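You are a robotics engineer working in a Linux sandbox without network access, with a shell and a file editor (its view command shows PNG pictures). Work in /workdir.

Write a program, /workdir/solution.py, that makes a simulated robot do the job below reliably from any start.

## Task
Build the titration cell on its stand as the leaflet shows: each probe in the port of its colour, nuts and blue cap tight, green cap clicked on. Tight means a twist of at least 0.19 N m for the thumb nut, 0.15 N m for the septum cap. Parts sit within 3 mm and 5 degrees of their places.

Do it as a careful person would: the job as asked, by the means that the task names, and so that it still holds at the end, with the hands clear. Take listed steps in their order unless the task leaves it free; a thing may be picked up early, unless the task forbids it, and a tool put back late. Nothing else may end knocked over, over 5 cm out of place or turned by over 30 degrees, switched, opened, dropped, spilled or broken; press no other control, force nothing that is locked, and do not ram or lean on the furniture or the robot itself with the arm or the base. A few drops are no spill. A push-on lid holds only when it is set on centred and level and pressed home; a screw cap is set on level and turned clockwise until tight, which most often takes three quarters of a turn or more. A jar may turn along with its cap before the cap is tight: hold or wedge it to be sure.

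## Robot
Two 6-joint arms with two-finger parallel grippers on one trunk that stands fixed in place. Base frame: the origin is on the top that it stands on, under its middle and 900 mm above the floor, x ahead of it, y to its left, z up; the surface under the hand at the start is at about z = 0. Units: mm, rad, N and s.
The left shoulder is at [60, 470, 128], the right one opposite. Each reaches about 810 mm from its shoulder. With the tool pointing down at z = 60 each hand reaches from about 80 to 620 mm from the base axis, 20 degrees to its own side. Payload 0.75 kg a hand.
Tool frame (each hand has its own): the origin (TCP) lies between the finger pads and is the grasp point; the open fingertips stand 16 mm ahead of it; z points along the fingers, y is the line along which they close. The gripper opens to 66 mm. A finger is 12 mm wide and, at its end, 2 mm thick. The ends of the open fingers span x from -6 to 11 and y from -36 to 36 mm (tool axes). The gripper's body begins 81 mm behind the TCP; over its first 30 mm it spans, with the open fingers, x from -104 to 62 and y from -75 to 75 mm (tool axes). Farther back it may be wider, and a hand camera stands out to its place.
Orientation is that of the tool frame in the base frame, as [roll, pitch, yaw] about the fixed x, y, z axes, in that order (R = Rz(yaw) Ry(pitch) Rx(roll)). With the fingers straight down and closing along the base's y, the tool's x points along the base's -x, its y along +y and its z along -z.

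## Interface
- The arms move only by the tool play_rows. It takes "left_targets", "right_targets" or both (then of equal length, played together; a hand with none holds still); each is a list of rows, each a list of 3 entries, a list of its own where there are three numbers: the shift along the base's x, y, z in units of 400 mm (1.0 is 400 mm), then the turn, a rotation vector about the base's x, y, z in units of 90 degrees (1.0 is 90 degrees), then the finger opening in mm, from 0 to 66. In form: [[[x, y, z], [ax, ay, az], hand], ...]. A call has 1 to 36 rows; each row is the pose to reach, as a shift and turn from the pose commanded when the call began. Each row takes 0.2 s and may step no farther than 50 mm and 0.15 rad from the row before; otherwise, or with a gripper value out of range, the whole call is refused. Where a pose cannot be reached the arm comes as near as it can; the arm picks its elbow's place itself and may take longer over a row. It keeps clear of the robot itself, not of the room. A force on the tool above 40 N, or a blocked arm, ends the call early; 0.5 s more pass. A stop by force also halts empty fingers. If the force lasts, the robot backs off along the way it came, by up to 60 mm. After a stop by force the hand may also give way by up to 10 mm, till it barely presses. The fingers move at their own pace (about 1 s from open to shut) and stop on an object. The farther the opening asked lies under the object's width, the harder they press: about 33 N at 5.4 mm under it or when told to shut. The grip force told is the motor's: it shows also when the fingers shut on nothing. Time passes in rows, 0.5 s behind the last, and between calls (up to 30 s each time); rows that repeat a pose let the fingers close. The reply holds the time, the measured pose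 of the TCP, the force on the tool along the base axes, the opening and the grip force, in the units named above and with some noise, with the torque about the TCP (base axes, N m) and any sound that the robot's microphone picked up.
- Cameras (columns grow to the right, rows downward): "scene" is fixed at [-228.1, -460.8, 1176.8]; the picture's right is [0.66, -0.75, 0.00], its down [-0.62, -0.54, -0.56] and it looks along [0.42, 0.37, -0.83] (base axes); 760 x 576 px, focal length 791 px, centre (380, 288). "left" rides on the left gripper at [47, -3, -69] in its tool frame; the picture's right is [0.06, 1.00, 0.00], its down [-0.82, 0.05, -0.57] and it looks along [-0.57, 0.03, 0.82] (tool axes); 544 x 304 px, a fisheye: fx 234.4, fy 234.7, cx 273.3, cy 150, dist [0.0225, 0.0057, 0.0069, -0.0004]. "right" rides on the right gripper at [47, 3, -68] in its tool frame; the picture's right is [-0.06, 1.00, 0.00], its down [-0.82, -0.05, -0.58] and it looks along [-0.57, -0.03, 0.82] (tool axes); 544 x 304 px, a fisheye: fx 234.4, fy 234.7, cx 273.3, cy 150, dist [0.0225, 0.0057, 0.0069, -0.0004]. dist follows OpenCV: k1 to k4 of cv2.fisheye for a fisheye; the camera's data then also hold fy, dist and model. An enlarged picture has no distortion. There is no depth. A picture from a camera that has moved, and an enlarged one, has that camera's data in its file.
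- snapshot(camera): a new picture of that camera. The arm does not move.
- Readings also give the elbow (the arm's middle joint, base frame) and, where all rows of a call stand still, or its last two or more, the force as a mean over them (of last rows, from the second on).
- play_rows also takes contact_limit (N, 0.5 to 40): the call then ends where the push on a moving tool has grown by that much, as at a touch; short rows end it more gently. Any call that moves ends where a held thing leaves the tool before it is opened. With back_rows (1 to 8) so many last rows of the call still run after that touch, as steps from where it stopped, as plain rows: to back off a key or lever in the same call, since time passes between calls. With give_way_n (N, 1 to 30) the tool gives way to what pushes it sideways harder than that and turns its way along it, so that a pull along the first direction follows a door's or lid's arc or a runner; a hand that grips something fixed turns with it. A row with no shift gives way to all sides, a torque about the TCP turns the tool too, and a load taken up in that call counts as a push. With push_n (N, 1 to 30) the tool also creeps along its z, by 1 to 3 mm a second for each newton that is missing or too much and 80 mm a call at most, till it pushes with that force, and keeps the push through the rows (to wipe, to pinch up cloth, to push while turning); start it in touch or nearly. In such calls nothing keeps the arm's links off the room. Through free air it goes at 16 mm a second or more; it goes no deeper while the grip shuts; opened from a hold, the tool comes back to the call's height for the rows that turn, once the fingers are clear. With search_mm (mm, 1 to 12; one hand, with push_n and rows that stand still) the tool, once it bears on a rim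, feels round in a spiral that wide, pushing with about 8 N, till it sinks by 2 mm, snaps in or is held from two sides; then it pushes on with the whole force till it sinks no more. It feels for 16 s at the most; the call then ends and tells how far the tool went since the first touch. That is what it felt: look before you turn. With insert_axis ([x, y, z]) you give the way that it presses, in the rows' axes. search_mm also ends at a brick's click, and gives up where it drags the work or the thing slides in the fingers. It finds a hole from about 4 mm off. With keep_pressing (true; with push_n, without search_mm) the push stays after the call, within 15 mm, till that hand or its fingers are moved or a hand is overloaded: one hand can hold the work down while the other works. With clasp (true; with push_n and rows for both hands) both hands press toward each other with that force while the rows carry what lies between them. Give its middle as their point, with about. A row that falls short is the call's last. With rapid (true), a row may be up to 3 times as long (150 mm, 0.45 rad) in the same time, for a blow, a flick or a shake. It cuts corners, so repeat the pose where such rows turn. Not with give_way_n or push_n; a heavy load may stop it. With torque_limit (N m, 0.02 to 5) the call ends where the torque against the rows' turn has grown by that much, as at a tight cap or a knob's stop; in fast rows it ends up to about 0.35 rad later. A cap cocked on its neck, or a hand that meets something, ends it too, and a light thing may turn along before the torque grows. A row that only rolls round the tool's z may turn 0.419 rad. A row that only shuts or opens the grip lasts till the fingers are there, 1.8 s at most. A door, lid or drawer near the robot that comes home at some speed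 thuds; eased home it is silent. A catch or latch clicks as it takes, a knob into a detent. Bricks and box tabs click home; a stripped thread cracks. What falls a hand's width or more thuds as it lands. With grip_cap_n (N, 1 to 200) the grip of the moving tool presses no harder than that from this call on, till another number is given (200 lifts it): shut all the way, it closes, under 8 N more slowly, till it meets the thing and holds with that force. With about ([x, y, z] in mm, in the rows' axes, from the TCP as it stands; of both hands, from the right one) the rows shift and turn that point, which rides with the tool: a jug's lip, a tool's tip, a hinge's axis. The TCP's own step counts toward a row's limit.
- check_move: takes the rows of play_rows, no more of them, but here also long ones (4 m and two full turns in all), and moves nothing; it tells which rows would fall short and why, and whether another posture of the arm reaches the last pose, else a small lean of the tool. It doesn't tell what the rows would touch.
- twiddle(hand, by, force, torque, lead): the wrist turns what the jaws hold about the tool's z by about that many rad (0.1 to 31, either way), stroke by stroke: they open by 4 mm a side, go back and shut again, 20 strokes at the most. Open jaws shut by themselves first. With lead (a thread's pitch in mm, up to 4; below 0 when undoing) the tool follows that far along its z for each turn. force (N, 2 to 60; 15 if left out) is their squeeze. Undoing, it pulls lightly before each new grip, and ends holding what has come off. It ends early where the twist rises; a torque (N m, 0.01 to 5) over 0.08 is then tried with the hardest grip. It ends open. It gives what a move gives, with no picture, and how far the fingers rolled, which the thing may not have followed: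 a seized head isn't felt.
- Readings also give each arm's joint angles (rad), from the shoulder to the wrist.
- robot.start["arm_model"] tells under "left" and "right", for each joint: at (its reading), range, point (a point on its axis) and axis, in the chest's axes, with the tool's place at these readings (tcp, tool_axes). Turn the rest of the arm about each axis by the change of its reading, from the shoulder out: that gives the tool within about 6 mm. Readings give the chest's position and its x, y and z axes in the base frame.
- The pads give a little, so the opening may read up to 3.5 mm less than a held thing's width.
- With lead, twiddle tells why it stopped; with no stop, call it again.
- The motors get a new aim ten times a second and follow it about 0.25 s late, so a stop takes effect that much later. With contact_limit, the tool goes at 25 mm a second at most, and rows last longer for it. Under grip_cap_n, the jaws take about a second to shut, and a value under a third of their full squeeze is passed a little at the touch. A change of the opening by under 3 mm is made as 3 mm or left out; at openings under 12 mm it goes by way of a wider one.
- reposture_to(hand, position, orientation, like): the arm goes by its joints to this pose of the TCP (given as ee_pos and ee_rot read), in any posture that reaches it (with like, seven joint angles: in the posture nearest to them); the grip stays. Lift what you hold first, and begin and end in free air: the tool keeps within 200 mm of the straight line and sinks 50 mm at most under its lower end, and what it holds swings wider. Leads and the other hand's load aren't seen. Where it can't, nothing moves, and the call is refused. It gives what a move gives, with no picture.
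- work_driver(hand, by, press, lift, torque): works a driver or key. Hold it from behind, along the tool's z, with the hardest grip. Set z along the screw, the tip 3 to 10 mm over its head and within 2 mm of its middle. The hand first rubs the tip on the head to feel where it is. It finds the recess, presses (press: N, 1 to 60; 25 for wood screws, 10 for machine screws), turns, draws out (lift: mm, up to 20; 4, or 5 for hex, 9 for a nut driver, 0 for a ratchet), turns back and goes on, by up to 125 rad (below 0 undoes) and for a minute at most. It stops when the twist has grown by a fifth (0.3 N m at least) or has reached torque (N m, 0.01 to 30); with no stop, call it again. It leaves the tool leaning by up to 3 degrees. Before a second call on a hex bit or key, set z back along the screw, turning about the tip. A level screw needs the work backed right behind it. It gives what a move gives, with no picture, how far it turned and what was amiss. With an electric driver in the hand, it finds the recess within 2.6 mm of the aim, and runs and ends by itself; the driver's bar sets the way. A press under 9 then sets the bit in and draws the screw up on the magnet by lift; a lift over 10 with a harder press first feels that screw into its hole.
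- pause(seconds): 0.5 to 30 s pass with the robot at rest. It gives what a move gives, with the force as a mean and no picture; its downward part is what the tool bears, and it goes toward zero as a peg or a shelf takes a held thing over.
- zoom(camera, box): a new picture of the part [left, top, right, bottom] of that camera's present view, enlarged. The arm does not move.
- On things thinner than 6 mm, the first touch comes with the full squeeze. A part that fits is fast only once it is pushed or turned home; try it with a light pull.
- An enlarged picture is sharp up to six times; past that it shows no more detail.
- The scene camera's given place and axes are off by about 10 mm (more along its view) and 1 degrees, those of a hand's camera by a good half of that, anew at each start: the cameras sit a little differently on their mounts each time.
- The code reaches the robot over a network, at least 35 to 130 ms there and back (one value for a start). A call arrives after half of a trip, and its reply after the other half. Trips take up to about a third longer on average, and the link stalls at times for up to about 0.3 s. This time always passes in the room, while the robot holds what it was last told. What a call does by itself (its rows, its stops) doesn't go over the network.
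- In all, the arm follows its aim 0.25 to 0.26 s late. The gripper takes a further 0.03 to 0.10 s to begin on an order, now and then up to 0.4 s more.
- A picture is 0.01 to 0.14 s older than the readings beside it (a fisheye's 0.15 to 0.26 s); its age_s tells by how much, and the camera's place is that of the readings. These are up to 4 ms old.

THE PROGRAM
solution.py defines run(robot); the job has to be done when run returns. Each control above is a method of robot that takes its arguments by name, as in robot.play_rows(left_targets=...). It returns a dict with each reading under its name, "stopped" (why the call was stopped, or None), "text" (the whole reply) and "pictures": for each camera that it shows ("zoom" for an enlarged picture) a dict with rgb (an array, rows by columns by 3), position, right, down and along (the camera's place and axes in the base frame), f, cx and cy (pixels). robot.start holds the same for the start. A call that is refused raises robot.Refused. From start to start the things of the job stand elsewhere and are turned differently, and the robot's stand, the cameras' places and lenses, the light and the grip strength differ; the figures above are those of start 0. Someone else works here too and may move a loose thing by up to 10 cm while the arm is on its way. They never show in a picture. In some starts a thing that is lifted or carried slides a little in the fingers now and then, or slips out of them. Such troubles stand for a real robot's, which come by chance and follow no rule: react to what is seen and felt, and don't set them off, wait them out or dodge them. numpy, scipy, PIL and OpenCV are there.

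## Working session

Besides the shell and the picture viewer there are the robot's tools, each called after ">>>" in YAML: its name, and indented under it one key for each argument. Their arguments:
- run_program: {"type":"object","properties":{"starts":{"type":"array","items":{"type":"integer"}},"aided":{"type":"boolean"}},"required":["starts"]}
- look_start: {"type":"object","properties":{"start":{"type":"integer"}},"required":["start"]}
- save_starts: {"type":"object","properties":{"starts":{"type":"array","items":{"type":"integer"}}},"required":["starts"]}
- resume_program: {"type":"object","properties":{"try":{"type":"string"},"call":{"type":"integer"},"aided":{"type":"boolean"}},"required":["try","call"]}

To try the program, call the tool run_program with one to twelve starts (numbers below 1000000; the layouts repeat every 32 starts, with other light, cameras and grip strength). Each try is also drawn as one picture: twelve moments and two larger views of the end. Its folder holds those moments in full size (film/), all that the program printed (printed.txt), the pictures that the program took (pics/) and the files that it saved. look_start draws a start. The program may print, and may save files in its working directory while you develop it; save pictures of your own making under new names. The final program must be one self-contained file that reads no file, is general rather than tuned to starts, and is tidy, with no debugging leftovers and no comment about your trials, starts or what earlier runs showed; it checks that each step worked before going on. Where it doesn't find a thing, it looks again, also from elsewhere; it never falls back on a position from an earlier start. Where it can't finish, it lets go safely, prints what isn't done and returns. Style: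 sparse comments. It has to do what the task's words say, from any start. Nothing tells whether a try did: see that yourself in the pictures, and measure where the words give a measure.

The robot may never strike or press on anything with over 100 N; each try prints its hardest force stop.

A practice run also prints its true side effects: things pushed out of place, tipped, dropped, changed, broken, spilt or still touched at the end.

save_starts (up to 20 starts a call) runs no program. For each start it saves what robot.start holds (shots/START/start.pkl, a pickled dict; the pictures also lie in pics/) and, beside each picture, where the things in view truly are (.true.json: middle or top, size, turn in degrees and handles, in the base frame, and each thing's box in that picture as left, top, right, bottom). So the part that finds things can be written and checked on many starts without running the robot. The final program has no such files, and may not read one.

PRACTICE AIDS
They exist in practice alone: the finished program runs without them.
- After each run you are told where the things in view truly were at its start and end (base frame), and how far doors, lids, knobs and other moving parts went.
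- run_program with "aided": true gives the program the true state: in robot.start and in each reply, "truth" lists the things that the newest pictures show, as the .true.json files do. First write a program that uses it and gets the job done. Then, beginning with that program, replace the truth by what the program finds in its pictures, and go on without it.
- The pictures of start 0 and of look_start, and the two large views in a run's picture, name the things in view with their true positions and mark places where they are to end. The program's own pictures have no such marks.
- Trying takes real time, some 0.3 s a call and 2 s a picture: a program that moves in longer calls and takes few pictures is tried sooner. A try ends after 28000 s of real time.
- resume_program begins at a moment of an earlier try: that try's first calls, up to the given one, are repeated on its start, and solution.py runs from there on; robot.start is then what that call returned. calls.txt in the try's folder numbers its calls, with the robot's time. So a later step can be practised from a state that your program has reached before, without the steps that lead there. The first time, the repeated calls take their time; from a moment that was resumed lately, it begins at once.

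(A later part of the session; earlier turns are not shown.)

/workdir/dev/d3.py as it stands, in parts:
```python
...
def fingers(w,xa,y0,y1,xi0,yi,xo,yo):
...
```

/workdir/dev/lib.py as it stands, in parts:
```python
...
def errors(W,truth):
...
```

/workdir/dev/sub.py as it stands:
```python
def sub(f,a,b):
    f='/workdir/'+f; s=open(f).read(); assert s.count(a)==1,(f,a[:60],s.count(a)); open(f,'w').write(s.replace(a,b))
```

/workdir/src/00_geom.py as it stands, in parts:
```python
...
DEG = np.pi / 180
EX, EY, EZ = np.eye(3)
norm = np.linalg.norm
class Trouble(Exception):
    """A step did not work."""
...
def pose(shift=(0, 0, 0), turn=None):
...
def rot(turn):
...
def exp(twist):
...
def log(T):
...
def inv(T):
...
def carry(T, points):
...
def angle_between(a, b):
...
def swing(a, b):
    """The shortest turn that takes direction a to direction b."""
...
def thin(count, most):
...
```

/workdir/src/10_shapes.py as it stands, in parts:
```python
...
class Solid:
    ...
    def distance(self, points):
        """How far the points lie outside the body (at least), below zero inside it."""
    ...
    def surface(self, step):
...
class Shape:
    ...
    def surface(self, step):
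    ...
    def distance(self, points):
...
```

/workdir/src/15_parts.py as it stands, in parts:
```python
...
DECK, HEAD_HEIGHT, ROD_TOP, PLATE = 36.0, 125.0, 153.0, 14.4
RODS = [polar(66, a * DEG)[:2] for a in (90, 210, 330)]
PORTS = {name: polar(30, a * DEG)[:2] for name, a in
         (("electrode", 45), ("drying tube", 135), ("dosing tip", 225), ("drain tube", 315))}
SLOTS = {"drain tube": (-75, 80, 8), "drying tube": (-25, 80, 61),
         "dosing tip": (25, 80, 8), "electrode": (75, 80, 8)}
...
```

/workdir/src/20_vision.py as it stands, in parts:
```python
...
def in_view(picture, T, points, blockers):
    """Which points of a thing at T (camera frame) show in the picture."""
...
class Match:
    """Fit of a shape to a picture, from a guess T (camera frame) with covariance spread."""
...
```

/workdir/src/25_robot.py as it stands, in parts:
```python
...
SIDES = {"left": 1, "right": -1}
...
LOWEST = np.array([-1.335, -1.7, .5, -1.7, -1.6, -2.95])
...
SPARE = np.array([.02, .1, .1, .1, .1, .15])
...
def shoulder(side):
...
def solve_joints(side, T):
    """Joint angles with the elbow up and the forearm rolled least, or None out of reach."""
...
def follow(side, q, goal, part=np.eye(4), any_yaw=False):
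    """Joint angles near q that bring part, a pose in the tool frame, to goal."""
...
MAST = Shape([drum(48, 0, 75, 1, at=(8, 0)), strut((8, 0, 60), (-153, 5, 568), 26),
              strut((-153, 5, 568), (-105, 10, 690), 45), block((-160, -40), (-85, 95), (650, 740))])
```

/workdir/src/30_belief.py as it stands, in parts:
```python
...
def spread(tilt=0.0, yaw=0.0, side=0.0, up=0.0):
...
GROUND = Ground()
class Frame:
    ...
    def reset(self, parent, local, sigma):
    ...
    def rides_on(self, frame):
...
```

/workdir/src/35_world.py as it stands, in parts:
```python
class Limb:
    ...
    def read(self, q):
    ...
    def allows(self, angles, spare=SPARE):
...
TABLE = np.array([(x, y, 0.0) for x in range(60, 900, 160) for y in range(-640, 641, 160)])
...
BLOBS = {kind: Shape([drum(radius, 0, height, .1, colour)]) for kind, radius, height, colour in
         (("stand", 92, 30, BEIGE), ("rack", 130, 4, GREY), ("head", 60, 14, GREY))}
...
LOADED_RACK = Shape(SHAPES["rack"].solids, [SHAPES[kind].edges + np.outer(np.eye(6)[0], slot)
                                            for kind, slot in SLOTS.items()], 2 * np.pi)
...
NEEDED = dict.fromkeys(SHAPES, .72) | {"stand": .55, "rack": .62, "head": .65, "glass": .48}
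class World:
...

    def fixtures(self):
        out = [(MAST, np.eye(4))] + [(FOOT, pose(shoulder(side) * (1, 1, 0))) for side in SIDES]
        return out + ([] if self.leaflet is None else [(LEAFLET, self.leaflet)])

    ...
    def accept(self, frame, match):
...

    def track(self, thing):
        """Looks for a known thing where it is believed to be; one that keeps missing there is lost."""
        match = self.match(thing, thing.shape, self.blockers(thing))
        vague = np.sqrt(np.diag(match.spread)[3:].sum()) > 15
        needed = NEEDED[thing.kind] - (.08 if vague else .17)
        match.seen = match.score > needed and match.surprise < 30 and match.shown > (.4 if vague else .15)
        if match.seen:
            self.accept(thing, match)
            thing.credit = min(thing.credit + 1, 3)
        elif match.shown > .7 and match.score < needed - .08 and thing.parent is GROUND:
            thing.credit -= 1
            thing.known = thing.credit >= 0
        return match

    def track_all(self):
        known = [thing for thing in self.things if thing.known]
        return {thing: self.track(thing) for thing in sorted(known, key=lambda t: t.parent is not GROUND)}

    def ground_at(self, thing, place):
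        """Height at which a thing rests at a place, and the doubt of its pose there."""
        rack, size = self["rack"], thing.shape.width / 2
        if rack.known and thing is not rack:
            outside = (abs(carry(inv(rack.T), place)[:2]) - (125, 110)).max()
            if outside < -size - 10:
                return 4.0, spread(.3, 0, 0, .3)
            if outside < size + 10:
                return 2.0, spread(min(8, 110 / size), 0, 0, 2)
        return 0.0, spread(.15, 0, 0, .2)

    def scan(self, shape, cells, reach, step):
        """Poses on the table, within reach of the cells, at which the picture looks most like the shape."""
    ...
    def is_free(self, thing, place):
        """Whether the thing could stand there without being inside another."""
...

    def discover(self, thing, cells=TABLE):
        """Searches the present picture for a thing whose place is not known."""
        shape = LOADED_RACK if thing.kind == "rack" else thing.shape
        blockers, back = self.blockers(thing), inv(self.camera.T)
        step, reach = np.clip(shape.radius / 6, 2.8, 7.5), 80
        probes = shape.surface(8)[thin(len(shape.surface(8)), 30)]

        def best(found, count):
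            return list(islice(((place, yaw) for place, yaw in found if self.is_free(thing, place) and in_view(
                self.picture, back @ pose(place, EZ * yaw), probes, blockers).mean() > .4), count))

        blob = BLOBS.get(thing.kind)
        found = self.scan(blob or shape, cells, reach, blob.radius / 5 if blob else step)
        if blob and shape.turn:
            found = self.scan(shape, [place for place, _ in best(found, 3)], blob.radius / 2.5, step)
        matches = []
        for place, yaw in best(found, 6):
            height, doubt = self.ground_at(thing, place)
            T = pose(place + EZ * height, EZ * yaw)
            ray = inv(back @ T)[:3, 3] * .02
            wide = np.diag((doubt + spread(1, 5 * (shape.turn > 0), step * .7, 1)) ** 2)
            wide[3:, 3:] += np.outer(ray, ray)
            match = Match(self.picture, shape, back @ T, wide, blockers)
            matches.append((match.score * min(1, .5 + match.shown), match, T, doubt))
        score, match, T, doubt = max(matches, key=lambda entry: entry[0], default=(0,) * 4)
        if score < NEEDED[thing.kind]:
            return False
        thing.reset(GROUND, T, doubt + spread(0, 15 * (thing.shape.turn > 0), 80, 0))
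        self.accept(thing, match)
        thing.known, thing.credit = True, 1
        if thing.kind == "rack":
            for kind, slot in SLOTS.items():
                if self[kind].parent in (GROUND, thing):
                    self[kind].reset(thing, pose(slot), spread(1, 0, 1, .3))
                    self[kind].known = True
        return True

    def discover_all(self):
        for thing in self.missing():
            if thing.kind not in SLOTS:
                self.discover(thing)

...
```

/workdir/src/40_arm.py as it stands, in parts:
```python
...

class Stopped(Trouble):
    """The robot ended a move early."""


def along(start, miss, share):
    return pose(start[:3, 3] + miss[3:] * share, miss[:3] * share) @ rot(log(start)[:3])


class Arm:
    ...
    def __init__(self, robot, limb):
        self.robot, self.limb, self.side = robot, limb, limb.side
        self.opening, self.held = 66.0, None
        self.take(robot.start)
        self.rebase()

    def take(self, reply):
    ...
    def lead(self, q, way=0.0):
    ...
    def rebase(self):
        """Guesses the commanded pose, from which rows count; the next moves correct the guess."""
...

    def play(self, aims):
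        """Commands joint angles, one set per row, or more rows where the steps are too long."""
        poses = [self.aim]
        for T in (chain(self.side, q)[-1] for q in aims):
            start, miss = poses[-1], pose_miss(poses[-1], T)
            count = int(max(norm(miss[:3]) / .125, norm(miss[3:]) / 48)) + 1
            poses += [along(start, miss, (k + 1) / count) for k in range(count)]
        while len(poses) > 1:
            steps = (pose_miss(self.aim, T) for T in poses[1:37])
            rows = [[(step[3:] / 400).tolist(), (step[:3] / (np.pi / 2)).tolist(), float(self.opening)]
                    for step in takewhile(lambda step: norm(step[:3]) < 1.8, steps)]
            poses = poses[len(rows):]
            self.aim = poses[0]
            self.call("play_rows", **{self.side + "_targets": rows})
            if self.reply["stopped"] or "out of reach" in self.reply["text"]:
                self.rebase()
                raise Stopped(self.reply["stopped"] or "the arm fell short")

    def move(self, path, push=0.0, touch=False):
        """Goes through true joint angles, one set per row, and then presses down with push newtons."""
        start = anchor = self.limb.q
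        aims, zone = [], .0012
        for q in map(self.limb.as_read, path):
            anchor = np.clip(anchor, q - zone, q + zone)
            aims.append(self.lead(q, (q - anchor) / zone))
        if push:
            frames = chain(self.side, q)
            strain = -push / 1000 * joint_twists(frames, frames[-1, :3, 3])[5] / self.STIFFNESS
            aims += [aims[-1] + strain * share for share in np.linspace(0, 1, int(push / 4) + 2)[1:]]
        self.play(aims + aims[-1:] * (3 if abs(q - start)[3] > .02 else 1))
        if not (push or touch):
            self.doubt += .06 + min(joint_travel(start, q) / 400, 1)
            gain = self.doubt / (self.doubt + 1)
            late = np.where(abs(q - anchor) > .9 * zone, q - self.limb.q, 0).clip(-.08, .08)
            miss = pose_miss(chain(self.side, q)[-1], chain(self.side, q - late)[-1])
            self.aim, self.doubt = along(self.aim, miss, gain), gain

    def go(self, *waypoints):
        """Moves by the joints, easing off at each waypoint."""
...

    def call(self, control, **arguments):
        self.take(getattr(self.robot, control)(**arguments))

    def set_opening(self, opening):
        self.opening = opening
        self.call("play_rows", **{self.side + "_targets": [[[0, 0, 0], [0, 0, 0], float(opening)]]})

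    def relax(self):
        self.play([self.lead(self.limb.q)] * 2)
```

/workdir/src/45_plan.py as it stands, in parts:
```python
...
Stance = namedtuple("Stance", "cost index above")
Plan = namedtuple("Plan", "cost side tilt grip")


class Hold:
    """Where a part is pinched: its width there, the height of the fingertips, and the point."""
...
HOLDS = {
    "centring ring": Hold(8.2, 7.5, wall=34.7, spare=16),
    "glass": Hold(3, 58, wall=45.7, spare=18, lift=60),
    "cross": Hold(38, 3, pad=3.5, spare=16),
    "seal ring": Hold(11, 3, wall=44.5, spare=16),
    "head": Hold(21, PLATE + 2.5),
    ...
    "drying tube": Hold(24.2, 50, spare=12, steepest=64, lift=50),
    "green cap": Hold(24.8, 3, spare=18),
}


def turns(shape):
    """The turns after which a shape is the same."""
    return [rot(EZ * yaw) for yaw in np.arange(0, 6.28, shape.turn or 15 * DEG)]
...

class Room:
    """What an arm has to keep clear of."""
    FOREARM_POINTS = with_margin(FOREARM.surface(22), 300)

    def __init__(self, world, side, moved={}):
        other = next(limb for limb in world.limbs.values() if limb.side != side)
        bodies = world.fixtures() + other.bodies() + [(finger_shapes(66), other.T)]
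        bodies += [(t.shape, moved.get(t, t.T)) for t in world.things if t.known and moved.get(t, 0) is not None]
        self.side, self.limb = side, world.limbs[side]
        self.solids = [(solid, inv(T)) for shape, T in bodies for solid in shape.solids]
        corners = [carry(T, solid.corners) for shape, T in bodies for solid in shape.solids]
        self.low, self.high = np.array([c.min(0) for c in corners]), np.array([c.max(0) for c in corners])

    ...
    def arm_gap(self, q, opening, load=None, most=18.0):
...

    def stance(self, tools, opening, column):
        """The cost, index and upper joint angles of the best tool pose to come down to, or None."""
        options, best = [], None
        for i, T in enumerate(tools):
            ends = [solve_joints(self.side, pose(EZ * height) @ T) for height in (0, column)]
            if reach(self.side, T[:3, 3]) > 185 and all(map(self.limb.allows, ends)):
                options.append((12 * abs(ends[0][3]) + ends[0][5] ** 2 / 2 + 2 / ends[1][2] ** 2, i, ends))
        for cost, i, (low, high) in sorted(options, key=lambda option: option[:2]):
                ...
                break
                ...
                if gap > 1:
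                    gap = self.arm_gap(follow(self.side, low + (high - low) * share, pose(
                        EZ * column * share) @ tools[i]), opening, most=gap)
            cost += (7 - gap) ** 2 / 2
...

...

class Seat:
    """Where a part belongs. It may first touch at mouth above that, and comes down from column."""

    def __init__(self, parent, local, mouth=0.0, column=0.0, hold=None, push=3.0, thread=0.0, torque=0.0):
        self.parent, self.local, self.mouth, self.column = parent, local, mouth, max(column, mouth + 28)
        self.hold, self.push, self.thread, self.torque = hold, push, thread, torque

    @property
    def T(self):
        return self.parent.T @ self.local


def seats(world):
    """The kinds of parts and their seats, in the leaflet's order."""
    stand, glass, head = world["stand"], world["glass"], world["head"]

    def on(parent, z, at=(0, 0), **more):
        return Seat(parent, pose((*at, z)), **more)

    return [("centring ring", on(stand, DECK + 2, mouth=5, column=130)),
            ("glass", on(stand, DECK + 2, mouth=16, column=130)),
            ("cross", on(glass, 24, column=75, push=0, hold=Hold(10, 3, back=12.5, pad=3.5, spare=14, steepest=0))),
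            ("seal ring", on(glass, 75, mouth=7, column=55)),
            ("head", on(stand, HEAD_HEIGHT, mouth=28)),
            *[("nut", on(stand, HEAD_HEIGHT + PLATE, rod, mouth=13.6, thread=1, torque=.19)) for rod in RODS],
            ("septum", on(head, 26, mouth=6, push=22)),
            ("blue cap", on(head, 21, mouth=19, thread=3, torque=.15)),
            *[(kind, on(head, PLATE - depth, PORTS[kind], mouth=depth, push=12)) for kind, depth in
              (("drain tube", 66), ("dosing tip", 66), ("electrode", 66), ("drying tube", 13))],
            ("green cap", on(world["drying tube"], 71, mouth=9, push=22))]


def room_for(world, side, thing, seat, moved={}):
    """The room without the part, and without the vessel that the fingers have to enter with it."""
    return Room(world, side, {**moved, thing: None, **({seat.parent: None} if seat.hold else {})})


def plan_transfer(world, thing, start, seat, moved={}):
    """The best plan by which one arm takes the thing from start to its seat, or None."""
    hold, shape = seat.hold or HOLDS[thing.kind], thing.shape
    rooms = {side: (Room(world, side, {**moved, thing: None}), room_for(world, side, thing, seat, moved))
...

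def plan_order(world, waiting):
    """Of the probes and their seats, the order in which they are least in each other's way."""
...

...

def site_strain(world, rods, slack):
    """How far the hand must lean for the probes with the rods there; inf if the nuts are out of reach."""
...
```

View /workdir/tmp/a.png

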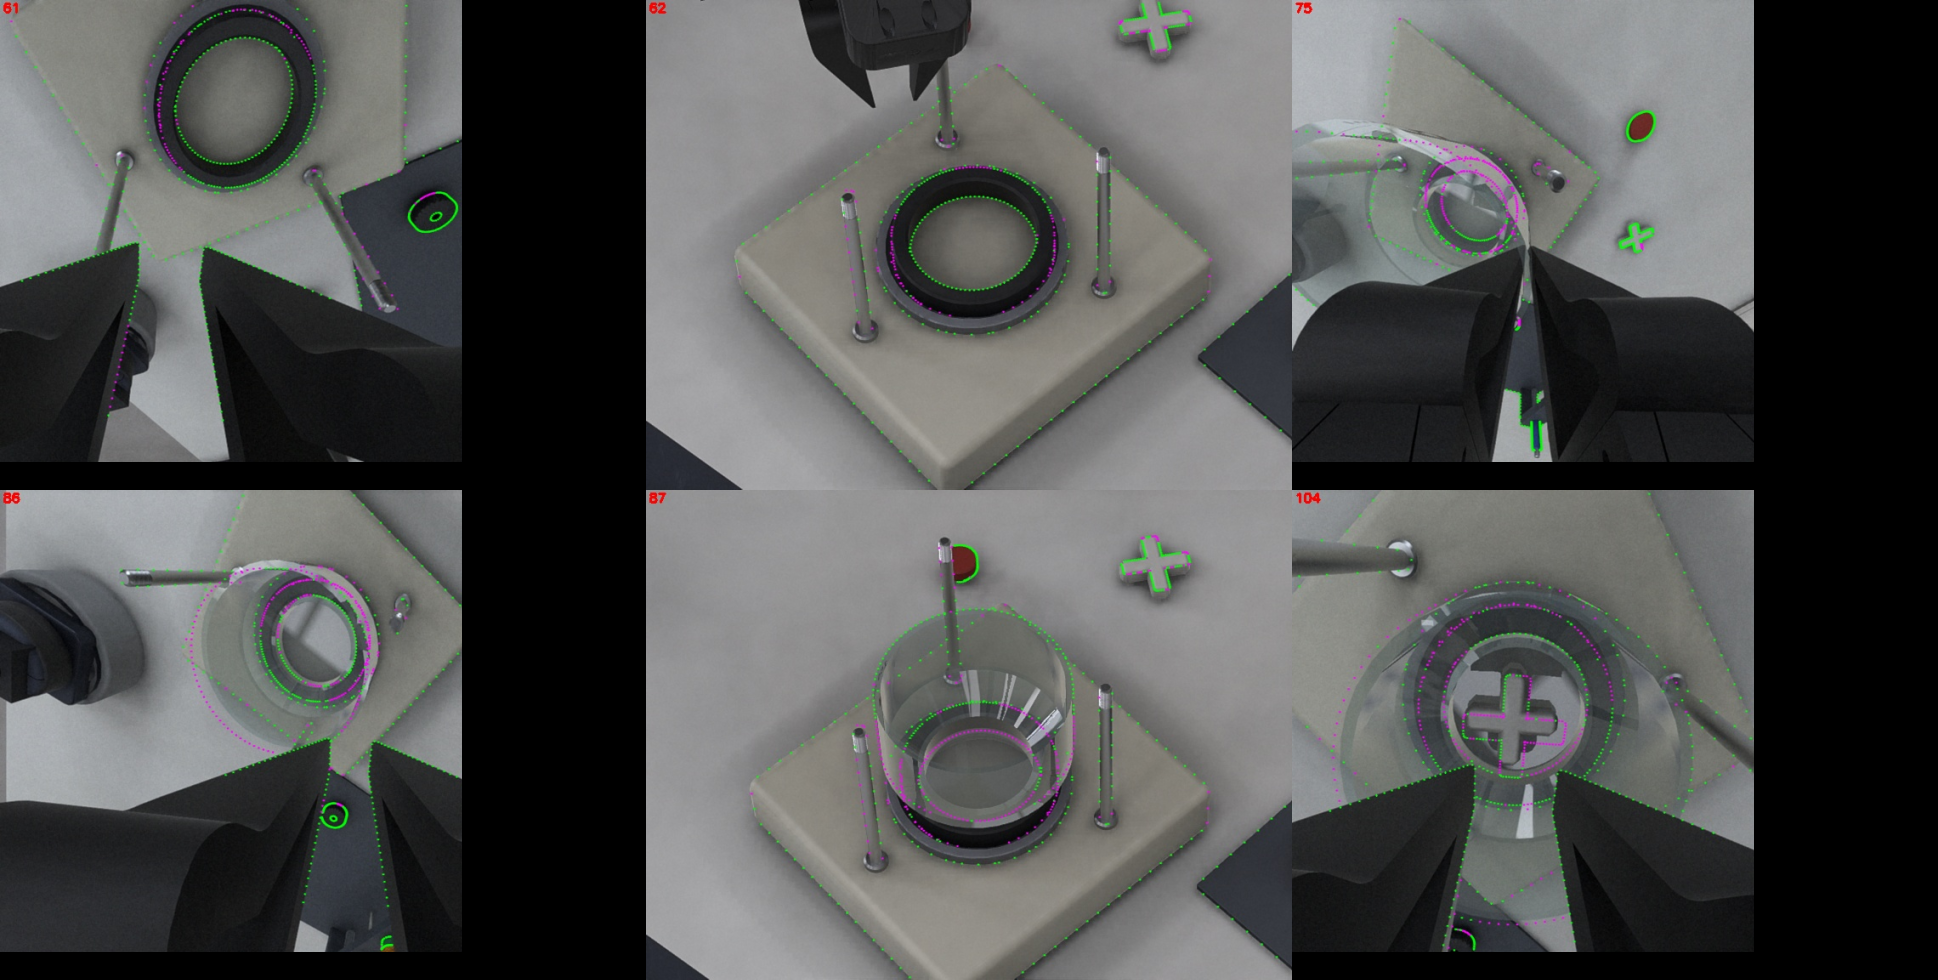

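```bash
cd /workdir && cp -r src tmp/src_v1 && python - <<'E'
import sys; sys.path.insert(0,'dev')
from sub import sub
W='src/35_world.py'
sub(W,'''    def fixtures(self):
        out = [(MAST''','''    def group(self, thing):
        return [other for other in self.things if other is thing or other.rides_on(thing)]

    def declare(self, thing, known):
        for member in self.group(thing):
            member.known, member.credit = known, 1

    def marker(self, thing):
        """What a thing is best known by: the stand hides under its head."""
        return self["head"] if self["head"].fitted and thing is self["stand"] else thing

    def fixtures(self):
        out = [(MAST''')
s=open(W).read()
a=s.index('    def track(self, thing):'); b=s.index('    def ground_at(')
s=s[:a]+'''    def track(self, thing):
        """Looks for a known thing where it is believed to be; a loose one that keeps missing there is lost."""
        match = self.match(thing, thing.shape, self.blockers(thing))
        vague = np.sqrt(np.diag(match.spread)[3:].sum()) > 15
        needed = NEEDED[thing.kind] - (.08 if vague else .17 * (thing.kind != "glass"))
        match.seen = match.score > needed and match.surprise < 30 and match.shown > (.4 if vague else .15)
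        match.missed = not match.seen and match.shown > .4
        if match.seen:
            self.accept(thing, match)
            thing.credit = min(thing.credit + 1, 3)
        elif match.shown > .7 and match.score < needed - .1 and thing.parent is GROUND and len(self.group(thing)) == 1:
            thing.credit -= 1
            thing.known = thing.credit >= 0
        return match

    def track_all(self):
        """Tracks the things that show most clearly first."""
        known = [thing for thing in self.things if thing.known and not self.hidden(thing)]
        return {thing: self.track(thing) for thing in sorted(
            known, key=lambda t: (t.kind in ("stand", "glass", "cross"), -t.shape.radius))}

    def hidden(self, thing):
        """Glass shows too faintly between the fingers, and it distorts what lies under it."""
        if thing.kind == "glass":
            return thing.parent is not GROUND and not isinstance(thing.parent, Thing) or self["seal ring"].fitted
        cover = {"centring ring": "glass", "cross": "seal ring", "septum": "blue cap"}.get(thing.kind)
        return cover and thing.fitted and self[cover].fitted

'''+s[b:]
a=s.index('    def discover(self, thing, cells=TABLE):'); b=s.index('    def discover_all(')
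s=s[:a]+'''    def discover(self, thing, cells=TABLE):
        """Searches the present picture for a thing whose place is not known."""
        marker = self.marker(thing)
        offset = inv(thing.T) @ marker.T
        shape = LOADED_RACK if thing.kind == "rack" else marker.shape
        blockers, back = self.blockers(thing), inv(self.camera.T)
        step, reach = np.clip(shape.radius / 6, 2.8, 7.5), 80
        probes = shape.surface(8)[thin(len(shape.surface(8)), 30)]

        def best(found, count):
            return list(islice(((place, yaw) for place, yaw in found if self.is_free(marker, place) and in_view(
                self.picture, back @ pose(place, EZ * yaw), probes, blockers).mean() > .4), count))

        blob = BLOBS.get(marker.kind)
        found = self.scan(blob or shape, cells + EZ * offset[2, 3], reach, blob.radius / 5 if blob else step)
        if blob and shape.turn:
            found = self.scan(shape, [place for place, _ in best(found, 3)], blob.radius / 2.5, step)
        matches = []
        for place, yaw in best(found, 6):
            height, doubt = self.ground_at(thing, place)
            T = pose(place + EZ * height, EZ * yaw)
            ray = inv(back @ T)[:3, 3] * .02
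            wide = np.diag((doubt + spread(1, 5 * (shape.turn > 0), step * .7, 1)) ** 2)
            wide[3:, 3:] += np.outer(ray, ray)
            match = Match(self.picture, shape, back @ T, wide, blockers)
            matches.append((match.score * min(1, .5 + match.shown), match, T, doubt))
        score, match, T, doubt = max(matches, key=lambda entry: entry[0], default=(0,) * 4)
        if score < NEEDED[marker.kind]:
            return False
        thing.reset(GROUND, T @ inv(offset), doubt + spread(0, 15 * (shape.turn > 0), 80, 0))
        self.accept(marker, match)
        if thing.kind == "rack":
            for kind, slot in SLOTS.items():
                if self[kind].parent is GROUND:
                    self[kind].reset(thing, pose(slot), spread(1, 0, 1, .3))
        self.declare(thing, True)
        return True

'''+s[b:]
open(W,'w').write(s)
sub(W,"            if thing.kind not in SLOTS:\n                self.discover(thing)","            if thing.kind not in SLOTS and not isinstance(thing.parent, Thing):\n                self.discover(thing)")

A='src/40_arm.py'
sub(A,'''class Stopped(Trouble):
    """The robot ended a move early."""
''','''class Stopped(Trouble):
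    """The robot ended a move early."""


class Dropped(Trouble):
    """The held part has left the fingers."""
''')
sub(A,"    def play(self, aims):","    def play(self, aims, **limits):")
sub(A,'''            rows = [[(step[3:] / 400).tolist(), (step[:3] / (np.pi / 2)).tolist(), float(self.opening)]
                    for step in takewhile(lambda step: norm(step[:3]) < 1.8, steps)]
            poses = poses[len(rows):]
            self.aim = poses[0]
            self.call("play_rows", **{self.side + "_targets": rows})
            if self.reply["stopped"] or "out of reach" in self.reply["text"]:
                self.rebase()
                raise Stopped(self.reply["stopped"] or "the arm fell short")

    def move(self, path, push=0.0, touch=False):''','''            steps = list(takewhile(lambda step: norm(step[:3]) < 1.8, steps))
            poses = poses[len(steps):]
            if not self.send(steps, **limits):
                raise Stopped(self.reply["stopped"] or "the arm fell short")

    def send(self, steps, **limits):
        """Plays turns and shifts from the commanded pose. Returns whether they ran to their end."""
        rows = [[(step[3:] / 400).tolist(), (step[:3] / (np.pi / 2)).tolist(), float(self.opening)] for step in steps]
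        self.take(self.robot.play_rows(**{self.side + "_targets": rows}, **limits))
        self.aim = along(self.aim, steps[-1], 1)
        ended = self.reply["stopped"] or "out of reach" in self.reply["text"] or "push_n" in limits
        if ended:
            self.rebase()
        if self.held and self.limb.width < .5 * self.held_width:
            raise Dropped(f"the {self.held.kind} has slipped out of the fingers")
        return not ended

    def move(self, path, push=0.0, touch=False, **limits):''')
sub(A,"self.play(aims + aims[-1:] * (3 if abs(q - start)[3] > .02 else 1))","self.play(aims + aims[-1:] * (3 if abs(q - start)[3] > .02 else 1), **limits)")
sub(A,"self.opening, self.held = 66.0, None","self.opening, self.held, self.held_width = 66.0, None, 0.0")
s=open(A).read()
a=s.index('    def call(self, control')
s=s[:a]+'''    def set_opening(self, opening):
        self.opening = opening
        self.send(np.zeros((1, 6)))

    def relax(self):
        self.play([self.lead(self.limb.q)] * 2)

    def press(self, newtons):
        """Presses down till the hand sinks no more."""
        for _ in range(5):
            before = self.limb.T[2, 3]
            self.move([self.limb.angles], push=newtons)
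            if before - self.limb.T[2, 3] < .8:
                return

    def feel_for_hole(self, newtons):
        self.send(np.zeros((2, 6)), push_n=newtons, search_mm=5, insert_axis=[0, 0, -1])

    def roll(self, by, pace, pitch=0.0, **limits):
        """Turns the wrist, following a thread of that pitch."""
        step = np.r_[self.aim[:3, 2], 0, 0, -pitch / (2 * np.pi)] * by
        count = int(abs(by) / pace) + 1
        return self.send(np.outer(np.arange(1, count + 1) / count, step), **limits)

    def screw(self, angle, pitch, torque, easy):
        """Turns what stands between the open fingers clockwise, stroke by stroke, by angle or till it is tight.
        Over the angle easy it is sure to run freely. Returns how far it went and whether it is tight."""
        opening, went, tight = self.opening, 0.0, False
        while went < angle - .1 and not tight:
            start = max(-2.7, min(self.limb.q[5], 2.6 - (angle - went)))
            self.roll(start - self.limb.q[5], .4)
            self.set_opening(0)
            start, end = self.limb.q[5], min(2.6, self.limb.q[5] + angle - went)
            if self.limb.width < opening - 20:
                self.set_opening(opening)
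                raise Trouble("the fingers found nothing to turn")
            while self.limb.q[5] < end - .1 and not tight:
                by = min(end - self.limb.q[5], 5.3 if went + end - start < easy else 2.8)
                if not self.roll(by, .38 if went + end - start < easy else .08, pitch, torque_limit=.15):
                    tight = self.tighten(torque)
            went += self.limb.q[5] - start
            if tight:
                self.relax()
            self.set_opening(opening)
        return went, tight

    def tighten(self, torque):
        """Turns on in small steps while the twist is building up. Returns whether it has reached torque."""
        for k in range(30):
            self.roll(.04, .025)
            twist = self.reply[self.side + "_moment"][2]
            if twist > torque:
                return True
            if self.limb.q[5] > 2.85 or k > 1 and twist < .09:
                break
        return False
'''
open(A,'w').write(s)

P='src/45_plan.py'
s=open(P).read()
a=s.index('def site_strain(')
s=s[:a]+'''def upright_room(world, place):
    """By how many mm the better arm can reach past a place with its hand upright above the cell."""
    rooms = []
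    for side, limb in world.limbs.items():
        x, y, _ = place - shoulder(side)
        radius, waist = np.hypot(x, y), (np.arctan2(y, x) - limb.errors[0]) * SIDES[side]
        rooms.append(min(524 - radius, radius - 230, (waist - LOWEST[0] - SPARE[0]) * radius))
    return max(rooms)


def probe_lean(world, place, probes):
    """How far (degrees) a hand has to lean to bring the probes from their rack to a cell at that place."""
    def lean(side, place, z):
        tilts = np.arange(0, 91, 2) * DEG
        x, y, _ = place - shoulder(side)
        fits = np.hypot(np.hypot(x, y) - 200 * np.sin(tilts), z - 128 + 200 * np.cos(tilts)) < 590
        beyond = max(0, LOWEST[0] + SPARE[0] - np.arctan2(y, x) * SIDES[side]) * np.hypot(x, y)
        return tilts[fits].min(initial=np.pi / 2) / DEG + beyond / 4

    return max(min(max(lean(side, probe.middle, 200), lean(side, place, 270)) for side in SIDES) for probe in probes)


def site_room(world, T):
    return min(upright_room(world, place) for place in carry(T, np.c_[RODS + [(0, 0)], np.zeros(4)]))


def trail(T, rod, shift, hitch, share=1.0):
    """The stand's pose when one rod has been pulled by shift; the rest swings in behind it, as a trailer does."""
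    ahead = swing(T[:3, :3] @ rod * (1, 1, 0), shift)[2]
    turn = ahead - 2 * np.arctan(np.tan(ahead / 2) * np.exp(-norm(shift) * share / hitch))
    return pose(carry(T, rod) + shift * share, EZ * turn) @ rot(log(T)[:3]) @ pose(-rod)


def plan_pull(world, rod, shift, ends, moved):
    """The arm and the grip, in the frame of the rod's foot, with which a rod can be pulled by shift."""
    stand, plans = world["stand"], []
    foot = pose(carry(stand.T, rod))
    for side in SIDES:
        rooms = [Room(world, side, {**moved, stand: T}) for T in (stand.T, *ends)]
        for tilt in ROD.tilts:
            grips = [grip for grip in ROD.grips(tilt, 15)[0] if world.limbs[side].allows(
                solve_joints(side, pulled(side, foot, shift) @ grip))]
            grips = [grip for grip in grips if all(room.stance([pulled(side, foot, shift) @ grip], ROD.opening, ROD.lift, True)
                                                   for room in rooms[1:])]
            stance = rooms[0].stance([foot @ grip for grip in grips], ROD.opening, ROD.lift, True)
            if stance:
                plans.append(Plan(tilt + stance.cost, side, tilt, grips[stance.index]))
                break
    return min(plans, key=lambda plan: plan.cost, default=None)


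def pulled(side, foot, shift):
    """The frame of a rod's foot after a pull, turned along with the arm."""
    before = (foot[:3, 3] - shoulder(side)) * (1, 1, 0)
    return pose(foot[:3, 3] + shift, swing(before, before + shift))


def plan_drag(world, probes, upright):
    """Where to pull the stand so that the probes and, if upright, the threads can be reached.
    None if it may stay."""
    stand = world["stand"]

    def strain(T):
        room = site_room(world, T) if upright else 99
        return max(probe_lean(world, T[:3, 3], probes), 40) + 1.5 * max(0, 24 - room) + 500 * (room < 4)

    present = strain(stand.T)
    if site_room(world, stand.T) > 4 if upright else present <= 60:
        return None
    small = [t for t in world.things if t.known and t.parent is GROUND and t.kind in HOLDS]
    fixed = Room(world, "left", dict.fromkeys(small + world.group(stand)))
    outline = stand.shape.solids[0].surface(14)
    outline = outline[(outline[:, 2] < 5) & (abs(outline[:, :2]).max(1) > 70)] * (1, 1, 0)
    at_first, options = fixed.gap(carry(stand.T, outline), 0, 15, floor=False), []
    for at, x, y in product(RODS, range(-420, 201, 15), range(-300, 301, 15)):
        rod, shift = np.array([*at, 0]), np.array([x, y, 0.0])
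        if norm(shift) > 25 and angle_between(stand.T[:3, :3] @ rod, shift) < 80 * DEG:
            cost = max(strain(trail(stand.T, rod, shift, hitch)) for hitch in HITCHES) + .04 * norm(shift)
            options.append((cost, rod, shift))
    best = None
    for cost, rod, shift in sorted(options, key=lambda option: option[0]):
        if cost > min(present, 300, best.cost if best else 300):
            break
        shares = np.linspace(0, 1, int(norm(shift) / 20) + 2)[1:]
        swept = [(trail(stand.T, rod, shift, hitch, share), share) for share in shares[::-1] for hitch in HITCHES]
        if any(fixed.gap(carry(T, outline), 0, 15, floor=False) < min(12, at_first - 3 + share * norm(shift) / 15)
               for T, share in swept):
            continue
        swept = [T for T, _ in swept]
        blocking = [t for t in small if min(stand.shape.solids[0].distance(carry(inv(T) @ t.T, t.shape.corners)).min()
                                            - 14 * (k < 2) for k, T in enumerate(swept)) < 8]
        cost += 4 * len(blocking)
        if not best or cost < best.cost:
            plan = plan_pull(world, rod, shift, swept[:2], dict.fromkeys(blocking))
            best = Drag(cost, rod, shift, swept, blocking) if plan else best
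    if not best and upright:
        raise Trouble("the stand cannot be brought within reach")
    return best
'''
open(P,'w').write(s)
sub(P,'''Plan = namedtuple("Plan", "cost side tilt grip")
''','''Plan = namedtuple("Plan", "cost side tilt grip")
Drag = namedtuple("Drag", "cost rod shift swept blocking")
Thread = namedtuple("Thread", "pitch turns torque")
''')
sub(P,'''    "green cap": Hold(24.8, 3, spare=18),
}
''','''    "green cap": Hold(24.8, 3, spare=18),
}
ROD = Hold(6, 54, spare=26, steepest=64, lift=60)
# The stand, pulled by a rod, turns like a trailer whose hitch has a length between these.
HITCHES = 110, 400
''')
sub(P,'''        bodies += [(t.shape, moved.get(t, t.T)) for t in world.things if t.known and moved.get(t, 0) is not None]
''','''        bodies += [(t.shape, supposed(t, moved)) for t in world.things if t.known and moved.get(t, 0) is not None]
''')
sub(P,'''class Room:
    """What an arm has to keep clear of."""''','''def supposed(thing, moved):
    if moved.get(thing) is not None:
        return moved[thing]
    return supposed(thing.parent, moved) @ thing.local if isinstance(thing.parent, Thing) else thing.T


def backed(T, by, slant):
    """A tool pose drawn back: straight up, or along the fingers."""
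    return T @ pose(-EZ * by) if slant else pose(EZ * by) @ T


class Room:
    """What an arm has to keep clear of, with some things moved or (None) taken away."""''')
sub(P,"    def stance(self, tools, opening, column):","    def stance(self, tools, opening, column, slant=False):")
sub(P,"solve_joints(self.side, pose(EZ * height) @ T) for height in (0, column)]","solve_joints(self.side, backed(T, height, slant)) for height in (0, column)]")
sub(P,'''                    gap = self.arm_gap(follow(self.side, low + (high - low) * share, pose(
                        EZ * column * share) @ tools[i]), opening, most=gap)''','''                    q = follow(self.side, low + (high - low) * share, backed(tools[i], column * share, slant))
                    gap = self.arm_gap(q, opening, most=gap)''')
s=open(P).read()
a=s.index('class Seat:'); b=s.index('def plan_order(')
s=s[:a]+'''class Seat:
    """Where a part is let go. It may first touch at mouth above that, comes down from column, and falls by drop."""

    def __init__(self, parent, local, mouth=0.0, column=0.0, push=6.0, drop=0.0, hold=None, thread=None):
        self.parent, self.local, self.mouth, self.column = parent, local, mouth, max(column, mouth + 28)
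        self.push, self.drop, self.hold, self.thread = push, drop, hold, thread

    @property
    def T(self):
        return self.parent.T @ self.local


def seats(world):
    """The kinds of parts and their seats, in the leaflet's order."""
    stand, head = world["stand"], world["head"]

    def on(parent, z, at=(0, 0), **more):
        return Seat(parent, pose((*at, z)), **more)

    by_one_arm = Hold(10, 3.5, back=14.5, pad=3.5, spare=12, steepest=12)
    return [("centring ring", on(stand, DECK + 2, mouth=5, column=130)),
            ("glass", on(stand, DECK + 2, mouth=16, column=130)),
            ("cross", on(stand, DECK + 30, column=72, push=0, drop=24, hold=by_one_arm)),
            ("seal ring", on(stand, HEAD_HEIGHT - 12, mouth=7, column=55)),
            ("head", on(stand, HEAD_HEIGHT, mouth=28)),
            *[("nut", on(stand, ROD_TOP - 8, rod, mouth=8, thread=Thread(1, 6, .3))) for rod in RODS],
            ("septum", on(head, 26, mouth=6, push=26)),
            ("blue cap", on(head, 27, mouth=13, thread=Thread(3, 1, .25))),
            *[(kind, on(head, PLATE - depth, PORTS[kind], mouth=depth, push=14)) for kind, depth in
              (("drain tube", 66), ("dosing tip", 66), ("electrode", 66), ("drying tube", 13))],
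            ("green cap", on(world["drying tube"], 71, mouth=9, push=26))]


def room_for(world, side, thing, seat, moved={}):
    """The room without the part, and without the glass if the fingers have to enter it."""
    return Room(world, side, {**moved, thing: None, **({world["glass"]: None} if seat.drop else {})})


def plan_transfer(world, thing, start, seat, moved={}, failed=()):
    """The best plan by which one arm takes the thing from start to its seat, or None."""
    hold, shape = seat.hold or HOLDS[thing.kind], thing.shape
    rooms = {side: (Room(world, side, {**moved, thing: None}), room_for(world, side, thing, seat, moved))
             for side in SIDES}
    plans = []
    for tilt, side in product(hold.tilts, SIDES):
        if plans and tilt >= min(plan.cost for plan in plans):
            break
        doubt = 14 * sum((plan.side, plan.tilt) == (side, tilt) for plan in failed)
        for grips in hold.grips(tilt, 90 if thing.kind == "cross" else 15):
            for choice in [[grip] for grip in grips] if shape.turn else [grips]:
                places = [seat.T @ turn @ choice[0] for turn in turns(shape)]
                place = rooms[side][1].stance(places, hold.width + 8, seat.column)
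                pick = place and rooms[side][0].stance([start @ grip for grip in choice], hold.opening, hold.lift)
                if pick:
                    plans.append(Plan(tilt + doubt + place.cost + pick.cost, side, tilt, choice[pick.index]))
    return min(plans, key=lambda plan: plan.cost, default=None)


'''+s[b:]
open(P,'w').write(s)
E
sed -n '/^def plan_order/,/^def upright_room/p' src/45_plan.py
```

```text
def plan_order(world, waiting):
    """Of the probes and their seats, the order in which they are least in each other's way."""
    @cache
    def best(left):
        moved = {thing: seat.T for thing, seat in waiting.items() if thing not in left}
        orders = []
        for thing in left:
            plan = plan_transfer(world, thing, thing.T, waiting[thing], moved)
            cost, rest = best(tuple(other for other in left if other is not thing))
            orders.append((cost + (plan.cost if plan else 999) ** 2, [thing] + rest))
        return min(orders, key=lambda order: order[0], default=(0, []))

    return best(tuple(waiting))[1]


def free_spots(world, thing, avoid):
    """Places on the table or the mat where the thing has room, with how much."""
    spots = np.array([(x, y, 9.0) for x in range(20, 680, 22) for y in range(-640, 641, 22)])
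    spots = spots[np.minimum(reach("left", spots), reach("right", spots)) < 570]
    bodies = world.fixtures() + [(t.shape, t.T) for t in world.things if t.known and t is not thing] + avoid
    gaps = np.min([solid.distance(carry(inv(T), spots + EZ * z)) for shape, T in bodies for solid in shape.solids
                   for z in (0, 55) if solid.high[2] > 5], axis=0) - thing.shape.width / 2
    for spot, gap in zip(spots[gaps > 22], gaps[gaps > 22]):
        height = world.ground_at(thing, spot)[0]
        if height != 2:
            yield np.array([*spot[:2], height]), gap


def plan_relay(world, thing, seat, avoid=[], moved={}):
    """A stop on the table, from which the thing can go on to its seat, and the plan to get there."""
    def strain(place, gap):
        there = min(max(reach(side, place), reach(side, thing.middle), 570) for side in SIDES)
        onward = min(max(reach(side, place), 520) + max(reach(side, goal), 480) for side in SIDES)
        return there + 2 * onward - 2 * min(gap, 70) + .05 * norm(place - thing.middle)

    goal, tried = moved.get(world["stand"], world["stand"].T)[:3, 3], []
    for place, _ in sorted(free_spots(world, thing, avoid), key=lambda spot: strain(*spot)):
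        if len(tried) < 40 and all(norm(place - other) > 40 for other in tried):
            tried.append(place)
            stop = Seat(GROUND, pose(place, EZ * yaw_of(thing.T)), column=HOLDS[thing.kind].lift, push=0)
            plan = plan_transfer(world, thing, thing.T, stop)
            if plan and (moved or plan_transfer(world, thing, stop.T, seat)):
                return stop, plan
    raise Trouble(f"no arm can bring the {thing.kind} to its place")


def upright_room(world, place):
```

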